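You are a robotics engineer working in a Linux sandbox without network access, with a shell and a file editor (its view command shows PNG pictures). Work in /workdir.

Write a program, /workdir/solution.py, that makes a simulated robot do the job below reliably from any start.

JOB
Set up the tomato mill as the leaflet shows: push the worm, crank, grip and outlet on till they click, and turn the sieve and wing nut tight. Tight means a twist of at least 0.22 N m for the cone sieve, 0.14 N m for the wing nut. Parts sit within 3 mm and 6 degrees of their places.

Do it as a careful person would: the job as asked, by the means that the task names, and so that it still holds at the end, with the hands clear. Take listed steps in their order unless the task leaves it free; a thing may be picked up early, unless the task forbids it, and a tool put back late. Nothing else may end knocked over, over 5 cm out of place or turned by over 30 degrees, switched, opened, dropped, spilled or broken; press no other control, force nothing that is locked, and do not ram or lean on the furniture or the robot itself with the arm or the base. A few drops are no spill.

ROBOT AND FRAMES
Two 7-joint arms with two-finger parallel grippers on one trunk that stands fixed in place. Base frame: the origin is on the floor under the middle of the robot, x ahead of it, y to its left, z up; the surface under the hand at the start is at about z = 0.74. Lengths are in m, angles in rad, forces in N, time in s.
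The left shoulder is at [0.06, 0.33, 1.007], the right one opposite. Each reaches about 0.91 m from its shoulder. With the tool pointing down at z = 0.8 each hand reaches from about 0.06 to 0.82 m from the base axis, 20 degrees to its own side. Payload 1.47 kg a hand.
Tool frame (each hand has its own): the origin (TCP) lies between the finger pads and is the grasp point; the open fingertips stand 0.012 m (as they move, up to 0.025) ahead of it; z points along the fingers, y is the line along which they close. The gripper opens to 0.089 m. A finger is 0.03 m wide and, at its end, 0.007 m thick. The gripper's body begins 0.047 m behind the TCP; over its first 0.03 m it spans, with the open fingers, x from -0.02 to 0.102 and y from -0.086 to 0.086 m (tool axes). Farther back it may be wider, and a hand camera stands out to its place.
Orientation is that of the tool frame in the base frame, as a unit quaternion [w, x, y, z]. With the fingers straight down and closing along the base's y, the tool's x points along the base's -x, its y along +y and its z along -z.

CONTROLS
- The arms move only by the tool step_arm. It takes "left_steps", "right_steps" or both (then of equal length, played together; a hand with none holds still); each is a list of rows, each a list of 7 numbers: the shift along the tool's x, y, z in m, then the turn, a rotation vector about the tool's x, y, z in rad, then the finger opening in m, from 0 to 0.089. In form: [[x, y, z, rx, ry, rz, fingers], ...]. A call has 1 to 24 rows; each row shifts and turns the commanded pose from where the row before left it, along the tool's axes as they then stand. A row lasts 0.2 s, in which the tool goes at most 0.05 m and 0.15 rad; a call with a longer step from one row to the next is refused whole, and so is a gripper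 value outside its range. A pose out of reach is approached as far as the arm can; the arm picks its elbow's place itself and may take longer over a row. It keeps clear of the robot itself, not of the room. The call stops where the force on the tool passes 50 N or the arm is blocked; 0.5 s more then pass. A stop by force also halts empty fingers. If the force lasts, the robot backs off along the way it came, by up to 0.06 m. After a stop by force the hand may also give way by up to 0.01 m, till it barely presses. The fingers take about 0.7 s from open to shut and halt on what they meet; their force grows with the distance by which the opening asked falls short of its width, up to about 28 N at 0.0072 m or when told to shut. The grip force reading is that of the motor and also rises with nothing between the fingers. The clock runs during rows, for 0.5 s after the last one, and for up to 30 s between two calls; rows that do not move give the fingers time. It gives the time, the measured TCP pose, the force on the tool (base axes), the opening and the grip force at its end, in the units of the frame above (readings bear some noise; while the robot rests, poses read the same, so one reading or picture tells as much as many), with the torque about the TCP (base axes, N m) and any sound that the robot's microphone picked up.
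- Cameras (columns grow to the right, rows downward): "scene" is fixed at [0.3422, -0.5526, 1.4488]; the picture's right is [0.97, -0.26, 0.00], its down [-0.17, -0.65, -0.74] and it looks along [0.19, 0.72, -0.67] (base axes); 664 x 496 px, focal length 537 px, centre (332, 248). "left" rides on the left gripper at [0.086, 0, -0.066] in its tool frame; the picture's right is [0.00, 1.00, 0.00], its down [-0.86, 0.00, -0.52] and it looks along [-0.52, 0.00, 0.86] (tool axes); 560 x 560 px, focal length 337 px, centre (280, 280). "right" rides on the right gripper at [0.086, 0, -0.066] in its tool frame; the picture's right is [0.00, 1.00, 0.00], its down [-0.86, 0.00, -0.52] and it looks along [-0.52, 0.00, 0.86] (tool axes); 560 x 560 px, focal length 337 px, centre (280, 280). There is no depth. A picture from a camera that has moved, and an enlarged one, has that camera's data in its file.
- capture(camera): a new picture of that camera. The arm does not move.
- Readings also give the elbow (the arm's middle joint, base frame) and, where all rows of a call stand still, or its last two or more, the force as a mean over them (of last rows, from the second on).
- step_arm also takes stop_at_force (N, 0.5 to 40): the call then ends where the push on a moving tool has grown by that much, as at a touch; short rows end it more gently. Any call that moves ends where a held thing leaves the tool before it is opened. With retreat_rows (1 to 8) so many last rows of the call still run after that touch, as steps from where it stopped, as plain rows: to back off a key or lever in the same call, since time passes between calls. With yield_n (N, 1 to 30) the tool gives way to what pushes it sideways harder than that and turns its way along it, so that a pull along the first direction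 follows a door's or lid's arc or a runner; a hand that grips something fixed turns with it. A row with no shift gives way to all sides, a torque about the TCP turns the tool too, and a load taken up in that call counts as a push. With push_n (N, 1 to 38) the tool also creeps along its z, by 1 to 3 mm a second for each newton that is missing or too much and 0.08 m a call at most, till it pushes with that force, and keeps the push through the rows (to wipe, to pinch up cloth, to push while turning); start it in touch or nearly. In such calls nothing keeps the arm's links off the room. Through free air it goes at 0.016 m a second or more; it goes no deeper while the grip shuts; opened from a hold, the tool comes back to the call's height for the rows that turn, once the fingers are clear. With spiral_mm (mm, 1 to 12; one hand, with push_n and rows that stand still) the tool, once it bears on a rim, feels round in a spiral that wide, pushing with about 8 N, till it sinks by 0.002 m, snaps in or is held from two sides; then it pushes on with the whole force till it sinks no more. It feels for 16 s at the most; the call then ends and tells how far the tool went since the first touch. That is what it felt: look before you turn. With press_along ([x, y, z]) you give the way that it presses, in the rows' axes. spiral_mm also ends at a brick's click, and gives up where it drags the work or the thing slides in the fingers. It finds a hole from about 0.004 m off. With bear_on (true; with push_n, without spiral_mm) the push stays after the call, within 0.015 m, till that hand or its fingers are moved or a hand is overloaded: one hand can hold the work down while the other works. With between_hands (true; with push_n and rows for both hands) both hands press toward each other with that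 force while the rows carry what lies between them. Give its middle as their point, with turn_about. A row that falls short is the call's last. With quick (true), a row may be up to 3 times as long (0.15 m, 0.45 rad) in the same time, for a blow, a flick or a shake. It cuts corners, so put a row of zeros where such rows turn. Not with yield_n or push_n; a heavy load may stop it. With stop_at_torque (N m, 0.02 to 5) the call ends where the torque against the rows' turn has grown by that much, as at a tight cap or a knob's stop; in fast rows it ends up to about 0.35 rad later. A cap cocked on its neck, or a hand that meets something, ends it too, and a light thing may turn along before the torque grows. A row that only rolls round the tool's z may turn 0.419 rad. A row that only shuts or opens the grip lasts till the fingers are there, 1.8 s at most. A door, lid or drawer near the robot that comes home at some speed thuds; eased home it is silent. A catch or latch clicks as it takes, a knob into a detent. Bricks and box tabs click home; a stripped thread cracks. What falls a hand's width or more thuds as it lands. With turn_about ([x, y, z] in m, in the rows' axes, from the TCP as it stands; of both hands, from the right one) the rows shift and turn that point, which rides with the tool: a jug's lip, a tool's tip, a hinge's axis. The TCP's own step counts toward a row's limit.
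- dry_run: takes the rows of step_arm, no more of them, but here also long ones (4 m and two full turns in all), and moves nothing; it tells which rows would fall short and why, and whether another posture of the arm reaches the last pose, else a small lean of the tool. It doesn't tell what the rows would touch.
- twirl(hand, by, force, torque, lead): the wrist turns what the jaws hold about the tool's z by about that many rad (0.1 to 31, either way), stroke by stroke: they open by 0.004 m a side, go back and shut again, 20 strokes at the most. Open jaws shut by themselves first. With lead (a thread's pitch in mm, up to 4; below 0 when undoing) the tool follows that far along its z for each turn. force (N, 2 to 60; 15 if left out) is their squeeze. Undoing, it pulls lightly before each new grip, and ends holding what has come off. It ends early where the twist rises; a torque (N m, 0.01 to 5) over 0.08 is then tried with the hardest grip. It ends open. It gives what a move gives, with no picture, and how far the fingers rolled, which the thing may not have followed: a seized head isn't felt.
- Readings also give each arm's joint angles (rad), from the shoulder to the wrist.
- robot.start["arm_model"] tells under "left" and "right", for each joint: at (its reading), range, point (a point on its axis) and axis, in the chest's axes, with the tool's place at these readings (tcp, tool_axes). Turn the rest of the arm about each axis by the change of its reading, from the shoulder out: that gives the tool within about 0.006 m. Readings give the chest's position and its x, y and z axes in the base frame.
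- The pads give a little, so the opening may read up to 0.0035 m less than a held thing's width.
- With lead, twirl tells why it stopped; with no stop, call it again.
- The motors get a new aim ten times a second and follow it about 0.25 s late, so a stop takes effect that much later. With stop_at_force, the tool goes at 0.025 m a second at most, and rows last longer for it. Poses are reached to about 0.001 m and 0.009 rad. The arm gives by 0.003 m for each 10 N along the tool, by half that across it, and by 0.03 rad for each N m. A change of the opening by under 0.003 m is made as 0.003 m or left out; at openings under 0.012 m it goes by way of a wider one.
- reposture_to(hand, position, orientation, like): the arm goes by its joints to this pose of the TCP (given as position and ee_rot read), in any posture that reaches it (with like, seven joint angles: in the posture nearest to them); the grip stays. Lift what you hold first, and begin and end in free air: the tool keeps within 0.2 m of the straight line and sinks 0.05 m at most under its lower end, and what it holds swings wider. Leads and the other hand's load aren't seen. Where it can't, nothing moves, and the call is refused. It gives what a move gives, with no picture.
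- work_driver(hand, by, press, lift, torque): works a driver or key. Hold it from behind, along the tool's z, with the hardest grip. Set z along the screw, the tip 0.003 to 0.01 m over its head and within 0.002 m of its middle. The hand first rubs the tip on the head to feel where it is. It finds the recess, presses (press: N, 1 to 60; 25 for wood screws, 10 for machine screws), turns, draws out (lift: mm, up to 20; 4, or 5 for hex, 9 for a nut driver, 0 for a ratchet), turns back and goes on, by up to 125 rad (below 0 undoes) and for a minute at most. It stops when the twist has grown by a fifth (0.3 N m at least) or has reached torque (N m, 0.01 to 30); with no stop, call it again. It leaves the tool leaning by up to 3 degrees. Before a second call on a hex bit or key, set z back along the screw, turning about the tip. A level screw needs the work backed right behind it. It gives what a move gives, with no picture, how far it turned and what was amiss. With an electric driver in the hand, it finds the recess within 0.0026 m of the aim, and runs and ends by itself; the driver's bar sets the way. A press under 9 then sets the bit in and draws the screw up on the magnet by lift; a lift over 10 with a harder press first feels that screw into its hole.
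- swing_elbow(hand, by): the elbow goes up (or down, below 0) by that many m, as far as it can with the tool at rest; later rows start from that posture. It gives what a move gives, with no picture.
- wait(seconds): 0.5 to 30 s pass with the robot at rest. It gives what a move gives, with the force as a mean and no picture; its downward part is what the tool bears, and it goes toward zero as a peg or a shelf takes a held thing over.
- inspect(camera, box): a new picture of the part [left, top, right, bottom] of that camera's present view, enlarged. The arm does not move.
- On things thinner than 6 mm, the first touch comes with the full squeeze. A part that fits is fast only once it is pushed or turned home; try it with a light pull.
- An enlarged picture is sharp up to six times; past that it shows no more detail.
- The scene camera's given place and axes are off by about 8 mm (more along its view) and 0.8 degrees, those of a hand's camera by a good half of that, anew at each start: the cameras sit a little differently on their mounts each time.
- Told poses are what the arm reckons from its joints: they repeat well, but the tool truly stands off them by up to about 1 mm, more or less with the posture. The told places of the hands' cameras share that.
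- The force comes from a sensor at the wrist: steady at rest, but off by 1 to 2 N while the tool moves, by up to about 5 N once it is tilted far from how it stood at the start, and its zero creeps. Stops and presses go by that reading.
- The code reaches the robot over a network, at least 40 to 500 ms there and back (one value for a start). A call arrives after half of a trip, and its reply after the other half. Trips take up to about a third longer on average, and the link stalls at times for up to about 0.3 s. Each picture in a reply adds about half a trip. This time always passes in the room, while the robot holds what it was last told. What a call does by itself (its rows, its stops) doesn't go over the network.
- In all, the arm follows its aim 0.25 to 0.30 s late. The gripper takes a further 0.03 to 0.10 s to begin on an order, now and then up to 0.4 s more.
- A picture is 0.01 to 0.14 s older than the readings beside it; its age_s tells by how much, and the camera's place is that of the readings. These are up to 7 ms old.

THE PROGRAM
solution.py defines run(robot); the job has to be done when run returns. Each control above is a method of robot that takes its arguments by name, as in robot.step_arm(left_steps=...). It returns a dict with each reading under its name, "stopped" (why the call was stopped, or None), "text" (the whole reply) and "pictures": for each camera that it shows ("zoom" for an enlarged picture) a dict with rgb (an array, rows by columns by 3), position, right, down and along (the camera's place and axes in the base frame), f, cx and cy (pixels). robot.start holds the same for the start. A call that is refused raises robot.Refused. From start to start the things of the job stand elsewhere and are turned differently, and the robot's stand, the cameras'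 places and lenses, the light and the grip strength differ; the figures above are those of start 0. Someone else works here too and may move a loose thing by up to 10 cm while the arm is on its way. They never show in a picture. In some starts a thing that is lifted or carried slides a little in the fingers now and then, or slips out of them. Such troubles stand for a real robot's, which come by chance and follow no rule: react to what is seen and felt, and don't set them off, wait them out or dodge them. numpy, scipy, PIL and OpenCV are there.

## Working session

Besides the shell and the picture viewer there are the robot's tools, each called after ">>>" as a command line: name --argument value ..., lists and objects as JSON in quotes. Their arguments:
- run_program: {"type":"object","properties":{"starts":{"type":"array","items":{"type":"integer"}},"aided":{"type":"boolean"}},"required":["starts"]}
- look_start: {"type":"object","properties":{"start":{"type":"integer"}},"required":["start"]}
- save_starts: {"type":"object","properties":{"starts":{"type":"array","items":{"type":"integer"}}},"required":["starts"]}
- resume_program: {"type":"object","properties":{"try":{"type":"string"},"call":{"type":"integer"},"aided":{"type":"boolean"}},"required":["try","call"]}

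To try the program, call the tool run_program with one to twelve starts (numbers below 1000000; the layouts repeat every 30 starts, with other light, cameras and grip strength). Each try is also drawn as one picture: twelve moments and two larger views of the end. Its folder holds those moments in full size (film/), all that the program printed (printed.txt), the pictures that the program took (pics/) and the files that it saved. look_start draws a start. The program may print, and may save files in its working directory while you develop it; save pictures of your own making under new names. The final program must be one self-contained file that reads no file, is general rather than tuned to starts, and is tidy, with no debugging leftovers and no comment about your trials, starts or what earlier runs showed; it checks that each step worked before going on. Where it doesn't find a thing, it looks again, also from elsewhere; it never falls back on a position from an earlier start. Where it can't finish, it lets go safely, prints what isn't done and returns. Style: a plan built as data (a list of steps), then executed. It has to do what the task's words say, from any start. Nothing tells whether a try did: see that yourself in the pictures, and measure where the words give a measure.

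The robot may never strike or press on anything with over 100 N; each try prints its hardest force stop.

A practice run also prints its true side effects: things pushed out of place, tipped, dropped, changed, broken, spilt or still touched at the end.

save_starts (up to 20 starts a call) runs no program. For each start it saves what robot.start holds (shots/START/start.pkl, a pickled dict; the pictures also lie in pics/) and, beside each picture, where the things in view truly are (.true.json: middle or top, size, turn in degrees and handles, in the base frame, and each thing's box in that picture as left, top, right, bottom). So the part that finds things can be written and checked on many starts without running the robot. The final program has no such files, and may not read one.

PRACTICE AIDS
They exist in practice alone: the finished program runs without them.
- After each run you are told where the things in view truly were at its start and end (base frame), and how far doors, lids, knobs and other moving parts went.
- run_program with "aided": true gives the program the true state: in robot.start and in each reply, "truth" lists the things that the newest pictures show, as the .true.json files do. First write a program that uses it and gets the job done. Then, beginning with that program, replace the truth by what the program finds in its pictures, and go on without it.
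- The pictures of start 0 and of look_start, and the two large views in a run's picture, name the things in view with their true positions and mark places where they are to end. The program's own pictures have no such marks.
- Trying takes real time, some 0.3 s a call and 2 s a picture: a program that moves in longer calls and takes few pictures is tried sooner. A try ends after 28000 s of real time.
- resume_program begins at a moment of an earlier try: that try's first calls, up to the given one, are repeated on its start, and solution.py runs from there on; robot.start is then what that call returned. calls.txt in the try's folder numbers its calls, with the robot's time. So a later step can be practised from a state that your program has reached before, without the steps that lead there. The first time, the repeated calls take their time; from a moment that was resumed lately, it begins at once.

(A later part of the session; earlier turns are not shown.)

```bash
cd /workdir && cat src/80_fit.py src/85_plan.py src/90_run.py
```

```text
# ---------------------------------------------------------------- fitting parts

STROKE = np.radians(60)     # how far the hand turns a threaded part at a time
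PLAIN = 0.52                # the score from which one picture of a mounted part is enough
HARDEST_PUSH = 32
TIGHT_ENOUGH = 1.4          # times the twist that is asked


def roll_of(T):
    return np.arctan2(T[1, 0], T[0, 0])


class Fitter(Carrier):
    """Puts parts on the mill, makes them fast and checks them."""

    def seat_of(self, part):
        if part is GRIP:
            return self.poses[CRANK] @ inverse(CRANK.seat) @ GRIP.seat
        return self.mill @ part.seat

    def berths(self, part):
        """Where the grasp that carries the part may leave it."""
        seat, short = self.seat_of(part), 0.056 if part is WORM else part.proud
        turns, costs = spins(part), 0.0
        if part in (CRANK, NUT):
            angles = np.radians(degrees(-90, 90) if part is CRANK else np.r_[degrees(45, 70, 5), degrees(225, 250, 5)])
            turns, costs = np.array([turn(Z * angle) for angle in angles]), 0.2 * np.abs(angles) * (part is CRANK)
        return Berths(seat @ shift(z=short) @ turns, costs, seat[:3, 2] * (part.travel + AHEAD - short))

    def put_on(self, part):
        """Fetches the part and leads it on to the mill, or to its place on the counter."""
        if part in self.mounted:
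            return
        rig, berths = self.rig, self.berths(part)
        hand = self.holder(part) or self.fetch(part, berths)
        for _ in range(2):
            place = self.line_up(hand, berths)
            if place is None:
                break
            outside, outward, rig.clicked = rig.tool(hand), place[:3, 2], False
            if self.slide(hand, place, -outward, 0.002 if part.travel else SAG, part.travel > 0, part is not WORM):
                self.mounted.append(part)
                return
            depth = (outside - rig.tool(hand))[:3, 3] @ outward
            rig.glide(hand, pose(outward * (depth + AHEAD)) @ rig.tool(hand), pace=0.004, yield_n=3)
        self.put_down(hand)
        raise Setback(f"the {part.name} would not go on as it sat in the fingers")

    def release(self, part):
        """Lets go of a part that is on the mill, and sees where it has come to rest."""
        hand = self.holder(part)
        if hand:
            self.let_go(hand)
            if part is CRANK:
                self.rig.call("wait", seconds=5)
        self.see_on_mill(part)

    def match(self, view, part, guess):
        """How well a picture shows a mounted part near a guess, or farther off its seat, and its pose."""
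        spread = np.r_[np.full(3, 0.0015), 0.02 + 0.15 * np.abs(guess[:3, 2]) * (part.sides > 0 or part is WORM)]
        rolls = {NUT: np.arange(12) * np.pi / 12, CRANK: np.arange(-3, 4) * 0.06, WORM: np.arange(8) * np.pi / 4}.get(part, [0])
        best = 0.0, guess
        for out in np.arange(0, part.travel * (part is not WORM) + MM, 0.005):
            if out > 0.008 and best[0] > PLAIN:
                break
            for roll in rolls:
                T, support = settle([view], part.shape, guess @ shift(z=out) @ turn(Z * roll),
                                    spread if part.travel else freedom(part, guess), (3, 2, 1, 0.6),
                                    self.things(part), 900 if part is WORM else 300)
                score = support + 0.1 * (part is WORM) - min(15 * apart(T, guess)[0], 0.06)
                best = max(best, (score, T), key=lambda entry: entry[0])
        return best

    def well_placed(self, hand, part, T):
        """Whether a hand's camera happens to stand where it can measure a part at T."""
        camera = (self.rig.tool(hand) @ CAMERA)[:3, 3]
        if not part.travel:
            return camera[2] > TABLE + 0.14 and self.in_sight(hand, part, T) > 0.5
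        return part is not CRANK and abs(unit(apply(T, part.shape.middle) - camera) @ T[:3, 2]) < 0.85

    def see_on_mill(self, part, from_elsewhere=False):
        """Measures a part that should be on the mill, from several places if need be."""
        rig, seat = self.rig, self.seat_of(part)
        last = inverse(seat) @ self.poses[part]
        height, roll = max(last[2, 3], 0) * (part.travel > 0), 0 if part is CRANK else roll_of(last)
        guess = seat @ shift(z=0 if from_elsewhere else height) @ turn(Z * roll)
        middle, best = apply(guess, part.shape.middle), (0.0, guess)
        hand = min(HANDS, key=lambda hand: np.linalg.norm(rig.tool(hand)[:3, 3] - middle))
        sides = [(230, 255), (180, 205)] if part is CRANK else [(150, 180, 210), (120, 240)]
        if from_elsewhere:
            sides.reverse()
        elif self.well_placed(hand, part, guess):
            sides.insert(0, ())
        for azimuths in sides:
            if azimuths:
                self.look_from(hand, viewpoints(middle, 0.22, azimuths, (30, 45) if part.travel else (45, 55)))
            if self.in_sight(hand, part, guess) > 0.2:
                view = rig.picture(hand, middle, part.shape.radius + 0.015) or rig.picture(hand)
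                best = max(best, self.match(view, part, guess), key=lambda entry: entry[0])
            if best[0] > PLAIN:
                break
        self.poses[part] = best[1]
        if best[0] < PLAIN - 0.13:
            self.mounted.remove(part)
            del self.poses[part]
            raise Setback(f"the {part.name} is not where it was put")

    def misturn(self, part):
        """How far a part is turned about its axis from how it should be, where that matters."""
        roll = roll_of(inverse(self.seat_of(part)) @ self.poses[part])
        return np.angle(np.exp(1j * roll * part.sides)) / part.sides if part in (CRANK, DISH) else 0.0

    def misfit(self, part):
        """How far a part is from its seat: sideways, along its axis, and by what angle."""
        off = inverse(self.seat_of(part)) @ self.poses[part]
        x, y, z = apply(off, Z * part.shape.middle) - Z * part.shape.middle
        return np.hypot(x, y), z, max(abs(self.misturn(part)), angle_of(off[:3, 2], Z))

    def lead_on(self, part):
        """Takes a new hold of a part that is on the mill, and leads it to its seat."""
        self.release(part)
        rig, T, seat = self.rig, self.poses[part], self.seat_of(part) @ shift(z=part.proud)
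        off = inverse(seat) @ T
        place = seat @ turn(Z * (roll_of(off) - self.misturn(part)))
        moves = backed(HOVER, 0) + drawn(-seat[:3, 2], off[2, 3])
        way, = self.make_room(part, lambda without: [self.best_way(LEADING[part], self.lying(part), moves, (part, *without))])
        if not np.isfinite(way.cost):
            raise Setback(f"no hand can get at the {part.name}")
        self.begin(way)
        self.seize(part, way, T)
        if part is not CRANK:   # the camera sees only its hub, which tells nothing of how it is turned
            self.look_at_load(way.hand)
        rig.glide(way.hand, place @ shift(z=off[2, 3]) @ inverse(self.held[way.hand][1]),
                  pace=0.002, spin=0.02, stop_at_force=12)
        if part.travel and not self.slide(way.hand, place, -seat[:3, 2], 0.005 if part is WORM else 0.002):
            raise Setback(f"the {part.name} would not go on")

    def true_up(self, part):
        """Lets go of the part, and sets it right till it is turned as it should be and stands where it should."""
        self.release(part)
        for _ in range(3):
            sideways, along, _ = self.misfit(part)
            near = along < 2 * MM + 3 * part.proud if part.travel else sideways < 1.3 * MM
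            if self.rig.clicked or near and abs(self.misturn(part)) < np.radians(1.2):
                break
            self.lead_on(part)
            self.release(part)

    def push_till_click(self, hand, direction):
        """Pushes harder by degrees till a click is heard or the hand slides on, then eases off."""
        rig, start = self.rig, self.rig.tool(hand)[:3, 3]
        for force in range(8, HARDEST_PUSH + 1, 4):
            if rig.clicked or (rig.tool(hand)[:3, 3] - start) @ direction > 0.009:
                break
            rig.push(hand, direction, force, 7, yield_n=2)
        rig.push(hand, direction, 1, 10, yield_n=2)

    def click(self, part):
        """Pushes the part home with the hand that holds it, or else with the fingertips on its end."""
        rig, hand, outward = self.rig, self.holder(part), self.seat_of(part)[:3, 2]
        if hand:
            self.push_till_click(hand, -outward)
            self.let_go(hand)
        if not rig.clicked:
            self.see_on_mill(part)
            around = Berths(self.poses[part] @ spins(BUSH))
            way, = self.make_room(part, lambda without: [
                self.best_way(PRESSING[part], around, drawn(outward, 0.025, 0), (part, WORM, *without))])
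            if not np.isfinite(way.cost):
                raise Setback(f"no hand can press on the {part.name}")
            self.begin(way)
            rig.arrive(way.hand, pose(outward * 0.018) @ way.tools[1])
            rig.glide(way.hand, pose(-outward * (self.misfit(part)[1] + 0.005)) @ way.tools[1], pace=0.002, stop_at_force=5)
            self.push_till_click(way.hand, -outward)
            rig.glide(way.hand, pose(outward * 0.028) @ rig.tool(way.hand), pace=0.007)
        if not rig.clicked:
            raise Setback(f"the {part.name} did not click")
        self.poses[part] = self.poses[part] @ shift(z=-self.misfit(part)[1])

    def turning_way(self, part, T, without):
        """The handiest way for a stroke on a threaded part at T.

        The fingers can't grip across the nut's wings, so after a stroke one of them flicks the near wing on.
        """
        rolls = np.radians(degrees(0, 355, 5))
        starts = Berths(np.array([T @ turn(Z * roll) for roll in rolls]), 2 * np.sin(rolls) ** 2 * (part is NUT))
        ways = []
        for grasp in TURNING[part]:
            moves = backed(HOVER) + screwed(T, *np.linspace(0, STROKE, 5))
            if part is NUT:
                moves += [(moves[-1][0], shift(0, -aside * grasp.tool[1, 1], -0.0185)) for aside in (0, 0.045, 0)]
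            ways.append(self.best_way([grasp], starts, moves, (part, WORM, *without)))
        return min(ways, key=lambda way: way.cost)

    def tighten(self, part):
        """Turns the part down its thread, stroke by stroke, till it bears well over the twist that is asked."""
        self.release(part)
        if self.misfit(part)[1] > part.proud + 0.003:
            self.lead_on(part)
            self.release(part)
        rig, seat, flick = self.rig, self.seat_of(part), part is NUT
        T = seat @ shift(z=part.proud / 2) @ turn(Z * roll_of(inverse(seat) @ self.poses[part]))
        forth = screwed(T, *np.linspace(0, STROKE, 5))
        way, = self.make_room(part, lambda without: [self.turning_way(part, T, without)])
        if not np.isfinite(way.cost):
            raise Setback(f"no hand can turn the {part.name}")
        hand, arc = way.hand, way.tools[1:6]
        self.begin(way)
        self.reach_in(hand, arc[0])
        due = int(part.turns * 2 * np.pi / (np.pi if flick else STROKE))
        held_fast = 0
        for stroke in range(2 * due + 6):
            rig.grip(hand, 0)
            ahead = staged(rig.tool(hand), forth[1:])
            stopped = rig.glide(hand, *ahead, spin=0.09 if stroke < due - 1 else 0.022,
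                                stop_at_torque=2 * part.twist + 0.08, **rig.bearing(hand, -T[:3, 2], 3))["stopped"]
            borne, turned = rig.twisting(hand, T), apart(rig.tool(hand), arc[0])[1]
            across_wings = rig.gap(hand) > way.grasp.width + 0.012
            rig.grip(hand, way.grasp.opening)
            tight = borne - rig.twisting(hand, T) > TIGHT_ENOUGH * part.twist or "torque" in str(stopped)
            if flick and not tight and not across_wings and turned > 0.9 * STROKE:
                rig.glide(hand, way.tools[6])
                rig.glide(hand, way.tools[7], pace=0.005, stop_at_force=12)
                rig.glide(hand, way.tools[8], arc[-1])
            rig.glide(hand, *arc[int(min(turned / STROKE, 0.99) * 4)::-1], spin=0.14)
            held_fast = held_fast + 1 if tight else 0
            if held_fast == 2:
                break
        rig.glide(hand, way.tools[0])
        self.poses[part] = seat
        if held_fast < 2:
            raise Setback(f"the {part.name} did not come tight")

    def in_place(self, part):
        sideways, along, angle = self.misfit(part)
        return np.hypot(sideways, along) < (2.5 if part.travel else 2) * MM and angle < np.radians(5)

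    def check(self, part):
        """Lets go of the part and makes sure that it sits in its place."""
        self.release(part)
        if not self.in_place(part):
            self.see_on_mill(part, from_elsewhere=True)
        if not self.in_place(part):
            sideways, along, angle = self.misfit(part)
            self.rig.clicked &= bool(along < 2 * MM)
            raise Setback(f"the {part.name} is {np.hypot(sideways, along) / MM:.1f} mm and "
                          f"{np.degrees(angle):.0f} degrees off its place")
        seat = self.seat_of(part)
        self.poses[part] = seat @ turn(Z * roll_of(inverse(seat) @ self.poses[part]))
        self.blamed.clear()

    def take_stock(self, part):
        """After a setback: makes sure where everything is, and that no hand holds another part than this one."""
        self.blamed.append(self.latest)
        for hand, (load, _) in list(self.held.items()):
            if self.rig.gap(hand) < 1.2 * MM or self.look_at_load(hand) < 0.25:
                self.let_go(hand)
                self.find_again(load)
            elif load is not part:
                self.put_down(hand)
        for each in PARTS:
            if each not in self.poses and not self.holder(each):
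                self.search(each)
        if part is GRIP and not self.held:
            self.see_on_mill(CRANK, from_elsewhere=len(self.blamed) % 2 == 0)

    def withdraw(self):
        """Lets go of everything, on the mill or on the counter, and takes both hands clear."""
        for hand in sorted(HANDS, key=lambda hand: self.rig.tool(hand)[2, 3]):
            if hand in self.held:
                part = self.held[hand][0]
                if part in self.mounted or self.rig.gap(hand) < 1.2 * MM:
                    self.let_go(hand)
                else:
                    self.put_down(hand)
            self.park(hand)

    def find_again(self, part):
        if part in self.mounted:
            self.see_on_mill(part)
        else:
            self.search(part, self.poses[part][:3, 3])


# ---------------------------------------------------------------- the plan

TRIES = 7


@dataclass
class Step:
    words: str
    actions: tuple      # methods of the Fitter; each raises a Setback if it did not work
    part: Part = None


PLAN = [
    Step("find the mill and its parts", ("find_mill", "survey")),
    Step("push the worm in till it clicks", ("put_on", "lead_on", "click", "check"), WORM),
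    Step("slide the bush on the shaft", ("put_on", "true_up", "check"), BUSH),
    Step("push the crank on till it clicks", ("put_on", "true_up", "click", "check"), CRANK),
    Step("turn the wing nut tight", ("put_on", "tighten", "check"), NUT),
    Step("push the grip on till it clicks", ("put_on", "click", "check"), GRIP),
    Step("turn the sieve tight", ("put_on", "tighten", "check"), SIEVE),
    Step("push the outlet on till it clicks", ("put_on", "click", "check"), OUTLET),
    Step("set the hopper in the throat", ("put_on", "true_up", "check"), HOPPER),
    Step("stand the pusher in the hopper", ("put_on", "true_up", "check"), PUSHER),
    Step("set the cup under the outlet", ("put_on", "true_up", "check"), CUP),
    Step("set the dish under the sieve", ("put_on", "true_up", "check"), DISH),
    Step("see that the cup is still in its place", ("put_on", "true_up", "check"), CUP),
]
LAST = Step("take the hands clear", ("withdraw",))


def carry_out(fitter, step):
    """Goes through a step's actions, and takes them up again after a setback; tells whether it is done."""
    done, arguments = 0, [step.part] if step.part else []
    for attempt in range(TRIES):
        try:
            if attempt and step.part:
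                fitter.take_stock(step.part)
                done *= step.part in fitter.mounted and done < len(step.actions) - 1
            for action in step.actions[done:]:
                getattr(fitter, action)(*arguments)
                done += 1
            return True
        except (Setback, ArithmeticError, LookupError, ValueError) as setback:
            print(f"{step.words}: {setback}")
    return False


def run(robot):
    fitter = Fitter(Rig(robot))
    undone = list(itertools.dropwhile(lambda step: carry_out(fitter, step), PLAN))
    if fitter.mill is not None and not carry_out(fitter, LAST):
        undone.append(LAST)
    print("Not done: " + "; ".join(step.words for step in undone) if undone else "The tomato mill is set up.")
```

```bash
cd /workdir && cat src/25_parts.py src/55_bench.py src/60_look.py
```

```text
# ---------------------------------------------------------------- the mill and its parts
# The mill's frame lies where the axes of barrel and throat cross: y along the barrel to its mouth, z up.
# A part's frame has z along its axis; each part goes to its seat against its own z. Sizes are in mm.

AXIS_HEIGHT = 0.130
MILL = Shape(
    lathe([(6.4, -46), (14, -46), (14, -38), (26, -38), (26, -33), (28, -33), (28, -26), (26, -26), (26, 37.2),
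           (28, 37.2), (28, 43), (26, 43), (26, 56), (21.2, 56), (21.2, -32), (6.4, -32), (6.4, -46)],
          aimed((0, 0, 0), Y, Z)),
    lathe([(17.6, 18), (22.5, 10), (22.5, 55), (19, 55), (17.6, 53), (17.6, 18)]),
    lathe([(0, -122.6), (26, -122.6), (14, -110), (12, -42), (16, -26), (0, -26)], shift(y=0.006)),
    prism(rounded(42.6, 39, 1.5, 3), -130, -122.6, shift(y=0.006)))
LEAFLET = Shape(prism([(0, -210), (2, -210), (2, 210), (0, 210)], 0, 297, shift(z=0.006) @ turn(Y * np.pi / 6)))
WORM_REST = Shape(prism(rounded(50, 24, 1, 2), 0, 4),
                  *[prism([(8, 4), (24, 4), (24, 16), (20, 21.5)], low, low + 14, aimed((0, 0, 0), side * X, side * Y))
                    for side in (1, -1) for low in (-41, 27)])


def worm_shape():
    z = np.linspace(61.8, 232.5, 150)[:, None]
    round_it = np.arange(16) * 2 * np.pi / 16
    angle = round_it + 2 * np.pi * (z - 62) / 20
    crest, core = np.interp(z, (147.5, 233), (20.55, 10.9)), np.interp(z, (147.5, 233), (12.3, 6.5))
    radius = core + (crest - core) * (0.5 + 0.5 * np.cos(round_it)) ** 1.9
    rings = np.stack([radius * np.cos(angle), radius * np.sin(angle), z + 0 * angle], -1) * MM
    return Shape(lathe([(0, 0), (3.1, 0), (3.9, 0.8), (3.9, 15.4), (5.2, 15.4), (6, 16.2), (6, 62), (0, 62)], sides=24),
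                 smooth=[np.concatenate([rings[:1] * Z, rings, rings[-1:] * Z])])


def crank_shape():
    return Shape(lathe([(6.3, 0), (12.5, 0), (12.5, 20), (6.3, 20), (6.3, 0)]),
                 prism([(10, -7), (80, -7), (80, 7), (10, 7)], 8.2, 15.8),
                 lathe([(0, 4.5), (12.5, 4.5), (12.5, 19.5), (4, 19.5), (4, 49.2), (3.2, 50), (0, 50)], shift(0.09)))


def nut_shape():
    wing = [(9.8, 3.6), (21, 10.9), (21, 22.9), (19, 24.7), (14.3, 24.7), (12.2, 22.9), (9.15, 13.8)]
    return Shape(lathe([(4.3, 0), (10, 0), (10, 13.8), (4.3, 13.8), (4.3, 0)]),
                 *[prism(wing, -2, 2, aimed((0, 0, 0), -side * Y, side * X)) for side in (1, -1)])


def dish_shape():
    levels = ((5.4, 0, 16), (1.8, 1.5, 16), (0, 5.6, 16), (0, 34.6, 16), (1.4, 36, 14.6), (2.7, 36, 13.3),
              (4.1, 34.6, 11.9), (4.6, 4, 11.4))
    rings = [np.c_[rounded(42.8 - inset, 57.9 - inset, corner), np.full(20, z)] for inset, z, corner in levels]
    return Shape(smooth=[MM * np.array([rings[0] * Z, *rings, rings[-1] * Z])])


def pusher_shape():
    return Shape(smooth=[lathe([(0, 0), (11, 0), (13.2, 2.2), (13.2, 27), (17.6, 27), (19, 28.4), (19, 33.8), (17.6, 35.2),
                                (11, 35.2), (9, 68.2), (14, 90.5), (14, 106.9), (12.1, 110.1), (7.3, 112.3), (0, 113)])])


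def turned_shape(*profile):
    return Shape(lathe(profile + profile[:1] * (profile[0][0] > 0)))


def dome(radius, top):
    """The rounded end of a wooden part."""
    return (radius, top - 6), (radius - 0.8, top - 3), (radius - 3, top - 0.8), (radius - 6, top), (0, top)


def seat(y, z, along, across=-Z):
    return aimed((0, y * MM, z * MM), along, across)


@dataclass(eq=False)
class Part:
    name: str
    shape: Shape
    colour: tuple       # red against green and green against blue, beside the counter's
    seat: np.ndarray    # its pose on the mill
    travel: float       # how far it slides to its seat
    sides: int          # how often it looks the same in a turn about its axis; 0 if it is round
    ups: tuple          # the directions that can point up where it rests, the usual one first
    proud: float = 0.0  # how far it stands off its seat until it is made fast
    turns: float = 0.0  # the length of its thread
    twist: float = 0.0  # the torque at which it counts as tight


STEEL, WHITE, RED, WOOD = (-0.01, -0.01), (0.015, 0.04), (0.77, 0.08), (0.14, 0.21)
BRASS, GREEN = (0.105, 0.3), (-0.115, 0.12)
WORM = Part("worm", worm_shape(), WHITE, seat(-91.3, 0, Y), 0.1473, 0, (-X,), proud=0.0012)
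BUSH = Part("bush", turned_shape((7.4, 0), (14, 0), (14, 10), (7.4, 10), (6.4, 9), (6.4, 1)),
            BRASS, seat(-46, 0, -Y), 0.0453, 0, (Z, X))
CRANK = Part("crank", crank_shape(), STEEL, seat(-56.3, 0, -Y), 0.035, 1, (Y, -Y, Z - 0.05 * X), proud=0.0012)
NUT = Part("wing nut", nut_shape(), STEEL, seat(-76.6, 0, -Y), 0.0147, 2, (Z, Y), proud=0.0038, turns=3, twist=0.14)
GRIP = Part("grip", turned_shape((0, 30), (4.3, 30), (4.3, 0), (10, 0), (12.5, 31), *dome(12.5, 57)),
            WOOD, seat(-76.4, -90, -Y), 0.030, 0, (Z, X + 0.08 * Z, -Z), proud=0.0012)
SIEVE = Part("sieve", turned_shape((26.4, 0), (29.7, 0), (29.7, 12), (24, 12), (24, 16), (14.8, 98), (14.5, 109),
                                   (11.8, 109), (21.2, 16), (21.2, 9), (26.4, 9)),
             STEEL, seat(47.6, 0, Y), 0.093, 0, (Z, X - 0.157 * Z), proud=0.003, turns=0.5, twist=0.22)
OUTLET = Part("outlet", turned_shape((15.3, 0), (18.5, 0), (18.5, 21.5), (21, 38), (17.5, 38), (15.3, 21.5)),
              RED, seat(146.5, 0, Y), 0.010, 0, (Z, X + 0.066 * Z, -Z), proud=0.0012)
HOPPER = Part("hopper", turned_shape((14.4, 0), (17.2, 0), (17.2, 14), (20.5, 14), (61.3, 55.5), (61.3, 76),
                                     (58.3, 76), (58.3, 58), (22, 22), (14.4, 22)),
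              RED, seat(0, 37.4, Z, X), 0.0176, 0, (Z, X + 0.795 * Z, -Z))
PUSHER = Part("pusher", pusher_shape(), WOOD, seat(0, 31.5, Z, X), 0.082, 0, (Z, X - 0.07 * Z))
DISH = Part("dish", dish_shape(), WHITE, seat(102.7, -130, Z, Y), 0.0, 2, (Z,))
CUP = Part("cup", turned_shape((0, 0), (25, 0), (28.1, 45.2), (27, 46), (25.1, 46), (22.5, 4), (0, 4)),
           GREEN, seat(187.7, -130, Z, X), 0.0, 0, (Z, X + 0.077 * Z, -Z))
PARTS = (HOPPER, OUTLET, CUP, PUSHER, GRIP, BUSH, SIEVE, DISH, WORM, CRANK, NUT)


def resting(part, up, height=None):
    """The part's pose where it rests with its middle over the origin; its z axis leans toward x."""
    T = inverse(aimed((0, 0, 0), up, X if abs(unit(up)[2]) > 0.9 else Z))
    middle = apply(T, part.shape.middle)
    lift = -apply(T, part.shape.corners)[:, 2].min() if height is None else height - middle[2]
    return shift(-middle[0], -middle[1], TABLE + lift) @ T


def rests_of(part, usual):
    """The poses in which to look for a part: as it is laid out, or any way that it can come to lie."""
    lying = [resting(part, up) for up in part.ups[:1 if usual else None]]
    if part is WORM:
        lying = [resting(part, -X, 0.026 if usual else 0.022)]
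    rests = []
    for T in lying:
        upright = abs(T[2, 2]) > 0.99
        sides = part.sides if upright else 1
        count = int(2 * np.pi * np.clip(part.shape.radius, 0.03, 0.06) / (0.007 * sides)) if sides else 1
        rests += [turn(Z * 2 * np.pi * k / (count * max(sides, 1))) @ T for k in range(count)]
    return rests


# ---------------------------------------------------------------- the bench: what stands where

def other(hand):
    return HANDS[1 - HANDS.index(hand)]


def load_balls(part, T=np.eye(4)):
    """A part as small balls, in the frame in which T gives its pose."""
    points = apply(T, part.shape.skin[::len(part.shape.skin) // 250 + 1])
    return np.c_[points, np.full(len(points), 0.002)]


def swept(poses, balls):
    """The balls as each of the poses carries them, in one list."""
    return np.c_[spread_out(poses, balls[:, :3]).reshape(-1, 3), np.tile(balls[:, 3], len(poses))]


def viewpoints(target, distance, azimuths, elevations):
    """Camera poses that look at the target from the given directions (degrees), rolled every way."""
    poses = []
    for azimuth, elevation in np.radians(list(itertools.product(azimuths, elevations))):
        out = np.array([np.cos(azimuth) * np.cos(elevation), np.sin(azimuth) * np.cos(elevation), np.sin(elevation)])
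        level = aimed(target + distance * out, -out, (-np.sin(azimuth), np.cos(azimuth), 0))
        poses += [level @ turn(Z * roll) for roll in np.radians(degrees(0, 330, 30))]
    return np.array(poses)


class Bench:
    """Knows where the mill and its parts are, and moves the arms among them."""

    def __init__(self, rig):
        self.rig = rig
        self.mill = None
        self.floor = TABLE + 0.12   # the arms stay above this until the parts are found
        self.fixtures = []          # (shape, pose) of the mill, the leaflet and the worm's rest
        self.poses = {}             # of the parts that no hand holds
        self.held = {}              # for a hand, its part and the part's pose in the tool's frame
        self.taken_from = {}        # for a part, its pose when it was last picked up
        self.mounted = []           # the parts that are on the mill or in their places
        self.latest = None          # the hand and the grasp that were last used
        self.blamed = []            # those that were last used before each setback of the present step
        self.rng = np.random.default_rng(1)
        self.homes = {}             # for a hand, the posture in which it waits

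    def things(self, *but):
        return self.fixtures + [(part.shape, T) for part, T in self.poses.items() if part not in but]

    def loose(self, *but):
        return [part for part in self.poses if part not in self.mounted and part not in but]

    def carried(self, hand):
        """The hand with its load, as balls in the tool's frame."""
        balls = hand_balls(self.rig.gap(hand))
        return np.concatenate([balls, load_balls(*self.held[hand])]) if hand in self.held else balls

    def room(self, things, beside=None, posture=None):
        """The room with the given things in it, and with the arm named by beside, as it is or in a posture."""
        if beside is None:
            return Room(self.mill, self.floor, things)
        arm, q = self.rig.arms[beside], self.rig.joints(beside) if posture is None else posture
        balls = np.concatenate([np.c_[arm.bulk(q)[0], arm.radii], swept(arm.tcp(q), self.carried(beside)[::2])])
        return Room(self.mill, self.floor, things, balls)

    def travel(self, hand, q, make_way=True):
        """Takes an arm to a posture. The other arm is parked first if it is in the way."""
        rig, arm = self.rig, self.rig.arms[hand]
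        if np.abs(rig.joints(hand) - q).max() < 0.03:
            return
        if make_way and self.in_the_way(hand, np.linspace(rig.joints(hand), q, 8)[1:]):
            self.park(other(hand))
        room, balls = self.room(self.things(), other(hand)), self.carried(hand)
        path = route(arm, room, rig.joints(hand), q, balls, hand in self.held, self.rng)
        if path is None:
            raise Setback(f"the {hand} arm finds no free way")
        for posture in path:
            rig.swing(hand, posture, room, balls)
        rig.rest()

    def in_the_way(self, hand, q):
        """Whether the other arm is near this one in any of the postures."""
        arm, second = self.rig.arms[hand], self.rig.arms[other(hand)]
        bulk = np.concatenate([*arm.bulk(q), arm.tcp(q)[:, :3, 3]])
        beside = np.concatenate([*second.bulk(self.rig.joints(other(hand))), [self.rig.tool(other(hand))[:3, 3]]])
        return cdist(bulk, beside).min() < 0.2

    def home(self, hand):
        """The posture in which an arm waits at its side and overlooks the counter."""
        if hand not in self.homes:
            y = self.mill[1, 3] + (0.34 if hand == "left" else -0.36)
            x = min(0.3, self.mill[0, 3] - 0.25)
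            middle = apply(self.mill, (-0.08, 0.2 if hand == "left" else 0, -AXIS_HEIGHT))
            cameras = [aimed((x, y, z), middle - (x, y, z), X) @ turn(Z * roll)
                       for z in (1.17, 1.22) for roll in np.radians(degrees(0, 330, 30))]
            self.homes[hand] = self.handiest(hand, np.array(cameras) @ inverse(CAMERA), 0.0, self.room(self.fixtures))
        return self.homes[hand]

    def park(self, hand):
        if apart(self.rig.tool(hand), self.rig.arms[hand].tcp(self.home(hand))[0])[0] > 0.02:
            self.travel(hand, self.home(hand), make_way=False)

    def handiest(self, hand, tools, costs, room):
        """The posture for the handiest of the tool poses."""
        costs = costs + crowding(room.around(tools, self.carried(hand)) - 0.015, 0.025)
        fitting = np.isfinite(costs)
        reach, q = follow(self.rig.arms[hand], room, tools[fitting, None], self.rig.joints(hand))
        if not np.isfinite(reach).any():
            raise Setback(f"the {hand} hand cannot get where it is needed")
        return q[np.argmin(costs[fitting] + reach)]

    def look_from(self, hand, cameras, costs=0.0):
        tools = cameras @ inverse(self.rig.eyes[hand].mount)
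        self.travel(hand, self.handiest(hand, tools, costs, self.room(self.things())))


# ---------------------------------------------------------------- looking

SURE = 0.42     # the score from which a close picture counts as showing a part


class Lookout(Bench):
    """Finds the mill and the parts with the hand cameras."""

    def survey(self):
        """Measures the mill from close by, which also sets the cameras right, and finds all the parts."""
        rig, close = self.rig, []
        for hand, azimuths in (("right", (255, 185)), ("left", (105, 175))):
            for azimuth in azimuths:
                cameras = viewpoints(self.mill[:3, 3], 0.26, (azimuth - 10, azimuth + 10), (45, 55))
                rolled = cameras[:, :3, 0] @ rig.tool(hand)[:3, 1]
                self.look_from(hand, cameras, np.abs(rolled))
                close += [rig.picture(hand), rig.picture(hand, self.mill[:3, 3], 0.075)]
        views = [self.overview(hand, -0.09, y) for hand, y in zip(HANDS, (0.27, -0.08))]
        self.mill = calibrate(list(rig.eyes.values()), close + views, self.mill, (4, 2, 1, 0.7))
        self.fixtures[0] = MILL, self.mill
        hunches = [self.spot(part, views + close[::4] * bool(part.shape.radius < 0.05), HANDS, usual=True) for part in PARTS]
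        for part, hunch in zip(PARTS, hunches):
            if part not in self.poses:
                self.search(part, hunch)
        worm = self.poses[WORM]
        self.fixtures.append((WORM_REST, aimed((*apply(worm, 0.1055 * Z)[:2], TABLE), Z, worm[:3, 2])))
        self.floor = TABLE

    def find_mill(self):
        """Finds the mill and its leaflet. If the pictures don't show the mill, the hands turn for others."""
        rig = self.rig
        for _ in range(4):
            views = [rig.picture(hand) for hand in HANDS]
            fits = [settle(views, MILL, guess, (0.01, 0.01, 0.001, 1e-4, 1e-4, 0.01), (12, 8, 6, 4, 3, 2), play=0.005)
                    for view in views
                    for guess in sweep([Chart(view, ())], MILL, [shift(z=TABLE + AXIS_HEIGHT)],
                                       ((0.35, -0.4), (0.9, 0.6)), count=2)]
            mill, support = max(fits, key=lambda entry: entry[1], default=(None, 0))
            if support > 0.32:
                break
            for hand in HANDS:
                rig.glide(hand, rig.tool(hand) @ turn(0.5 * Z * np.sign(rig.joints(hand)[6])))
        else:
            raise Setback("the mill is nowhere to be seen")
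        self.mill = calibrate(list(rig.eyes.values()), views, mill, (14, 10, 7, 5, 3, 2, 1))
        self.fixtures = [(MILL, self.mill)]
        guesses = sweep([Chart(view, self.fixtures) for view in views], LEAFLET,
                        [shift(z=TABLE) @ turn(Z * yaw) for yaw in np.arange(-0.15, 0.16, 0.015)],
                        self.mill[:2, 3] + ((0.07, -0.1), (0.24, 0.25)), count=6)
        fits = [settle(views, LEAFLET, guess, (0.01, 0.01, 0.001, 1e-4, 0.01, 0.05), (10, 6, 4, 2), self.fixtures)
                for guess in guesses]
        self.fixtures += [(LEAFLET, T) for T, _ in sorted(fits, key=lambda entry: -entry[1])[:1]]

    def overview(self, hand, x, y):
        """A picture of the counter from high above a place, given in the mill's frame."""
        self.look_from(hand, viewpoints(apply(self.mill, (x, y, -AXIS_HEIGHT)), 0.42, (180,), (70, 80, 90)),
                       np.repeat((0.4, 0.1, 0), 12))
        return self.rig.picture(hand)

    def close_look(self, hand, part, guess):
        """Fits a resting part in an enlarged picture; gives its score and pose."""
        view = self.rig.picture(hand, apply(guess, part.shape.middle), part.shape.radius + 0.015)
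        if view is None:
            return 0.0, guess
        return examine([view], part, guess, self.things(part), (4, 2.5, 1.5, 1, 0.7))

    def spot(self, part, views, hands, usual):
        """Seeks the part in pictures, and notes it if one of the hands confirms it; gives its likeliest place."""
        found = candidates(views, part, self.things(part), self.mill[:2, 3] + WORKTOP, usual)
        for score, guess in found:
            for hand in sorted(hands, key=lambda hand: apart(self.rig.tool(hand), guess)[0]) * bool(score > 0.2):
                close_score, T = self.close_look(hand, part, guess)
                if close_score > SURE:
                    self.poses[part] = T
                    return T[:3, 3]
        return found[0][1][:3, 3] if found else None

    def search(self, part, near=None):
        """Looks for a part from several places, first near the given point."""
        self.poses.pop(part, None)
        places = [(-0.15, -0.08), (-0.15, 0.25), (0.06, -0.1), (0.06, 0.2), (-0.2, 0.08), (0.0, 0.35)]
        if near is not None:
            x, y, _ = apply(inverse(self.mill), near)
            first = np.clip((x, y), (-0.2, -0.15), (0.04, 0.33))
            places = [first] + sorted(places, key=lambda place: np.linalg.norm(place - first))
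        for x, y in places:
            hand = "left" if self.mill[1, 3] + y > 0.1 else "right"
            try:
                view = self.overview(hand, x, y)
            except Setback:
                continue
            for usual in (True, False):
                self.spot(part, [view], [hand], usual)
                if part in self.poses:
                    return
        raise Setback(f"the {part.name} is nowhere to be seen")

    def in_sight(self, hand, part, T):
        """The share of a part at T that a hand's camera has in plain view."""
        rig, eye = self.rig, self.rig.eyes[hand]
        camera = rig.tool(hand) @ eye.mount
        gripper = [(shape(rig.gap(hand)), rig.tool(hand)) for shape in (fingers, knuckles)]
        loads = [(load.shape, rig.tool(holder) @ inside) for holder, (load, inside) in self.held.items()]
        cover = np.concatenate([shape.front(inverse(camera) @ at) for shape, at in gripper + loads + self.things(part)])
        dots = apply(inverse(camera) @ T, part.shape.dots)
        framed = np.abs(dots[:, :2]).max(1) * eye.f < dots[:, 2] * (eye.size / 2 - 10)
        balls = np.concatenate([np.c_[arm.bulk(rig.joints(name))[0], arm.radii][(arm.link < 6) | (name != hand)]
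                                for name, arm in rig.arms.items()]
                               + [swept(rig.tool(other(hand))[None], hand_balls(rig.gap(other(hand))))])
        centres = apply(inverse(camera), balls[:, :3])
        along = np.clip(dots @ centres.T / (dots ** 2).sum(1, keepdims=True), 0, 1)
        behind_arm = (np.linalg.norm(along[..., None] * dots[:, None] - centres, axis=2) < balls[:, 3] + 0.012).any(1)
        return np.mean(framed & ~behind_arm & ~hidden(dots, cover))

    def glance(self, hand):
        """Checks the loose parts that a hand's camera sees, and seeks any that are gone; tells if one has moved."""
        shown = [part for part in self.loose() if self.in_sight(hand, part, self.poses[part]) > 0.7]
        view, moved, gone = self.rig.picture(hand) if shown else None, False, {}
        for part in shown:
            was = self.poses[part]
            T, support = settle([view], part.shape, was, freedom(part, was), (3, 2), self.things(part), 150)
            if support > 0.45 and apart(T, was)[0] < 0.007:
                continue
            score, T = self.close_look(hand, part, was)
            if score < SURE - 0.1:
                gone[part] = self.poses.pop(part)[:3, 3]
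            elif apart(T, was)[0] > 0.012:
                self.poses[part], moved = T, True
        for part, place in gone.items():
            self.search(part, place)
        return moved or bool(gone)
```

```bash
cd /workdir && cat src/10_frames.py off.py t33.py t34.py x0.py full.py e3.py; cat ov2
```

```text
# ---------------------------------------------------------------- frames

X, Y, Z = np.eye(3)
MM = 0.001
TABLE = 0.74
HANDS = ("left", "right")


def unit(v):
    v = np.asarray(v, float)
    return v / np.maximum(np.linalg.norm(v, axis=-1, keepdims=True), 1e-12)


def pose(position=(0, 0, 0), rotation=np.eye(3)):
    T = np.eye(4)
    T[:3, :3], T[:3, 3] = rotation, position
    return T


def shift(x=0.0, y=0.0, z=0.0):
    return pose((x, y, z))


def turn(vector):
    return pose(rotation=cv2.Rodrigues(np.array(vector, float))[0])


def aimed(position, z, x):
    """The pose whose z axis is z and whose x axis lies nearest to x."""
    z = unit(z)
    y = unit(np.cross(z, x))
    return pose(position, np.column_stack([np.cross(y, z), y, z]))


def inverse(T):
    return pose(-T[:3, :3].T @ T[:3, 3], T[:3, :3].T)


def apply(T, points):
    return np.asarray(points, float) @ T[:3, :3].T + T[:3, 3]


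def twist(six):
    """The pose made of a shift (first three numbers) and a rotation vector."""
    return pose(six[:3]) @ turn(six[3:])


def untwist(T):
    return np.r_[T[:3, 3], Rotation.from_matrix(T[:3, :3]).as_rotvec()]


def apart(A, B):
    """Distance and angle between two poses."""
    step = untwist(inverse(A) @ B)
    return np.linalg.norm(step[:3]), np.linalg.norm(step[3:])


def between(A, B, step, angle):
    """Poses on the straight way from A (left out) to B."""
    distance, turned = apart(A, B)
    count = int(max(1, np.ceil(distance / step), np.ceil(turned / angle)))
    whole = untwist(inverse(A) @ B)
    return [A @ twist(whole * k / count) for k in range(1, count + 1)]


def angle_of(a, b):
    return np.arccos(np.clip(unit(a) @ unit(b), -1, 1))


import os; os.environ['OMP_NUM_THREADS']='1'
from dev import *
load(globals(),'[0-8]')
exec(open('/workdir/devtail.py').read()); exec(open('/workdir/x0.py').read())
from mont import marr
def state(run,n):
    so=sys.stdout; cwd=os.getcwd(); os.chdir('/tmp'); b=begin(None,glob.glob(f'/workdir/runs/{run}*/state_{n}.pkl')[0]); sys.stdout=so; os.chdir(cwd); return b
def pic(f):
    d=json.load(open(f[:-4]+'.json')); d['rgb']=np.array(Image.open(f).convert('RGB')); return d
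def mkeye(d):
    e=Eye.__new__(Eye); e.__dict__.update(d); return e
def runviews(r,only=None):
    d=sorted(glob.glob(f'/workdir/runs/{r}*'))[-1]; fs=[f for f in sorted(glob.glob(d+'/pics/*.png'),key=lambda f:int(os.path.basename(f).split('_')[0])) if '/000_' not in f]
    M=pickle.load(open(d+'/meta.pkl','rb')); fs=fs[-len(M):]
    return {m['n']:View(pic(f),mkeye(m['eye']),m['gap']) for m,f in zip(M,fs) if m and (only is None or m['n'] in only)}
# can each part be fetched from every way that it can lie, at places where it may drop?
from off import *; from off import _desc
import io,contextlib
rng=np.random.default_rng(int(sys.argv[1]))
for s in sys.argv[2:]:
    L=open(f'runs/058_start{s}/log.txt').read(); ns=[int(n) for n in re.findall(r'\[ *(\d+)\] SNAPSHOT [a-z ]* done',L)]
    for n,st in zip(ns,PLAN[1:12]):
        b=state(f'058_start{s}',n); p=st.part; out=[]
        a=b.poses[p][:2,3].copy(); z=(b.seat_of(p)@shift(z=p.travel+AHEAD))[:2,3]
        for up in p.ups:
          for rep in range(2):
            for _ in range(200):
                T=shift(*(a+(z-a)*rng.uniform()+rng.normal(0,0.03,2)))@turn(Z*rng.uniform(0,7))@resting(p,up)
                if b.room(b.things(p)).around(T[None],load_balls(p),counter=False)[0]>0: break
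            b.poses[p]=T; berths=b.berths(p); loose=b.loose(p); keep={e:b.poses.pop(e) for e in loose}
            with contextlib.redirect_stdout(io.StringIO()):
                c=total(b.handling(p,b.lying(p),berths)); c2=np.nan
                if c>4: c2=min(total(b.handling(p,b.lying(p),sp)) for sp in b.stopovers(p,berths))
            b.poses.update(keep)
            out.append('%.1f'%c+('' if c<=4 else '>%.1f'%c2)+(' @%s'%np.round(rel(b,T@pose(p.shape.middle))[:2]) if not min(c,c2)<8 else ''))
          out.append('|')
        print(s,p.name,' '.join(out),flush=True)
from off import *
for name,fam in (('G',GRASPS),('R',RIGHTING),('L',{WORM:LEADING[WORM],CRANK:LEADING[CRANK]})):
  for p,gs in fam.items():
    sk=p.shape.surface(6000); out=[]
    for g in gs:
        pts=apply(inverse(g.tool),sk); tip=fingertip(g.opening)
        # sweep of the open fingers along -z: points behind the tips, within the fingers' width
        m=(np.abs(pts[:,0])<0.016)&(pts[:,2]<tip); y=np.abs(pts[m,1]); inner=y[y<g.opening/2+0.007]
        free=min(g.opening/2-inner.max(initial=0),(y[y>=g.opening/2+0.007]-g.opening/2-0.007).min(initial=1))
        tip=fingertip(g.width); m=(np.abs(pts[:,0])<0.0147)&(pts[:,2]<tip-0.0015)&(pts[:,2]>tip-0.04)&(np.abs(pts[:,1])<g.opening/2)
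        w=np.ptp(pts[m,1]) if m.any() else 0
        B=hand_balls(g.opening); B=B[B[:,2]<-0.02]; body=(cdist(B[:,:3],pts).min(1)-B[:,3]).min()
        s='%.0f/%+.0f/%.0f'%(free*1000,(w-g.width)*1000,body*1000)
        if free<0.003 or abs(w-g.width)>0.003 or body<0.002: out.append('%d:'%gs.index(g)+s)
    print(name,p.name,len(gs),' '.join(out))
def resume(robot,run,n,call=None):
    import glob
    b=begin(robot,glob.glob(f'/workdir/runs/{run}*/state_{n}.pkl')[0])
    if call: NC[0]=call
    b.rig.readings.update(robot.start)
    return b,b.rig
def tr(b,hand,name):
    b.rig.picture(hand); truth(b,name)
def mv(b,hand,d,n=1,still=0,**o):
    r=b.rig; P('mv',np.array(d)); return r.rows(hand,[np.r_[r.tool(hand)[:3,:3].T@np.array(d)*MM/n,0,0,0]]*n+[np.zeros(6)]*still,**o)
_ts=Fitter.take_stock
def _ts2(self,part):
    snapshot(self,'setback'); _ts(self,part)
Fitter.take_stock=_ts2
_print=print
def print(*a,**k):
    e=sys.exc_info()[1]
    if e is not None and not isinstance(e,Setback) and type(e).__name__!='Refused': traceback.print_exc(file=sys.stdout)
    _print(*a,**k)
def steps(b,first,last=99,tries=1):
    global TRIES; TRIES=tries
    if isinstance(first,Part): first=[s.part for s in PLAN].index(first)
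    if isinstance(last,Part): last=[s.part for s in PLAN].index(last)
    for st in PLAN[first:last+1]:
        P('=====',st.words)
        try: ok=carry_out(b,st)
        except Exception: traceback.print_exc(file=sys.stdout); ok=False
        if b.mill is not None: ORG[:]=b.mill[:3,3]
        snapshot(b,(st.part.name if st.part else 'survey')+(' done' if ok else ' FAILED'))
        if not ok: break
def run(robot):
    b=begin(robot)
    steps(b,0,99,5)
    carry_out(b,LAST)
def rp(b,hand,q):
    r=b.rig; arm=r.arms[hand]; goal=arm.tcp(q)[0]; t=time.time(); q0=r.joints(hand)
    try:
        r.call('reposture_to',hand=hand,position=(goal[:3,3]-r.eyes[hand].offset).tolist(),orientation=np.roll(Rotation.from_matrix(goal[:3,:3]).as_quat(),1).tolist(),like=q.tolist()); ok=True
    except Setback: ok=False
    D.append((q0,q,ok,r.joints(hand),time.time()-t)); pickle.dump(D,open('data.pkl','wb')); return ok
D=[]
def run(robot):
    b,r=resume(robot,'054_start4',342); h='left'; arm=r.arms[h]; rng=np.random.default_rng(0)
    r.glide(h,shift(z=0.12)@r.tool(h)); r.call('swing_elbow',hand=h,by=0.08)
    room=b.room(b.things(),'right'); qc=r.joints(h); t0=time.time()
    while len(D)<400 and time.time()-t0<900:
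        q0=r.joints(h); q=q0+rng.normal(0,0.1,7)+0.03*(qc-q0); qq=np.linspace(q0,q,5)[1:]
        if arm.clearance(qq,room).min()<0.005 or room.around(arm.tcp(qq),b.carried(h)).min()<0.039 or arm.slack(q)<0.15: continue
        rp(b,h,q)
#!/bin/bash
/workdir/ov $1 | uniq | sed -e 's/\[ *[0-9]*\] [a-z ]* [0-9]*\/[0-9]*; //g' | cut -c1-160
```

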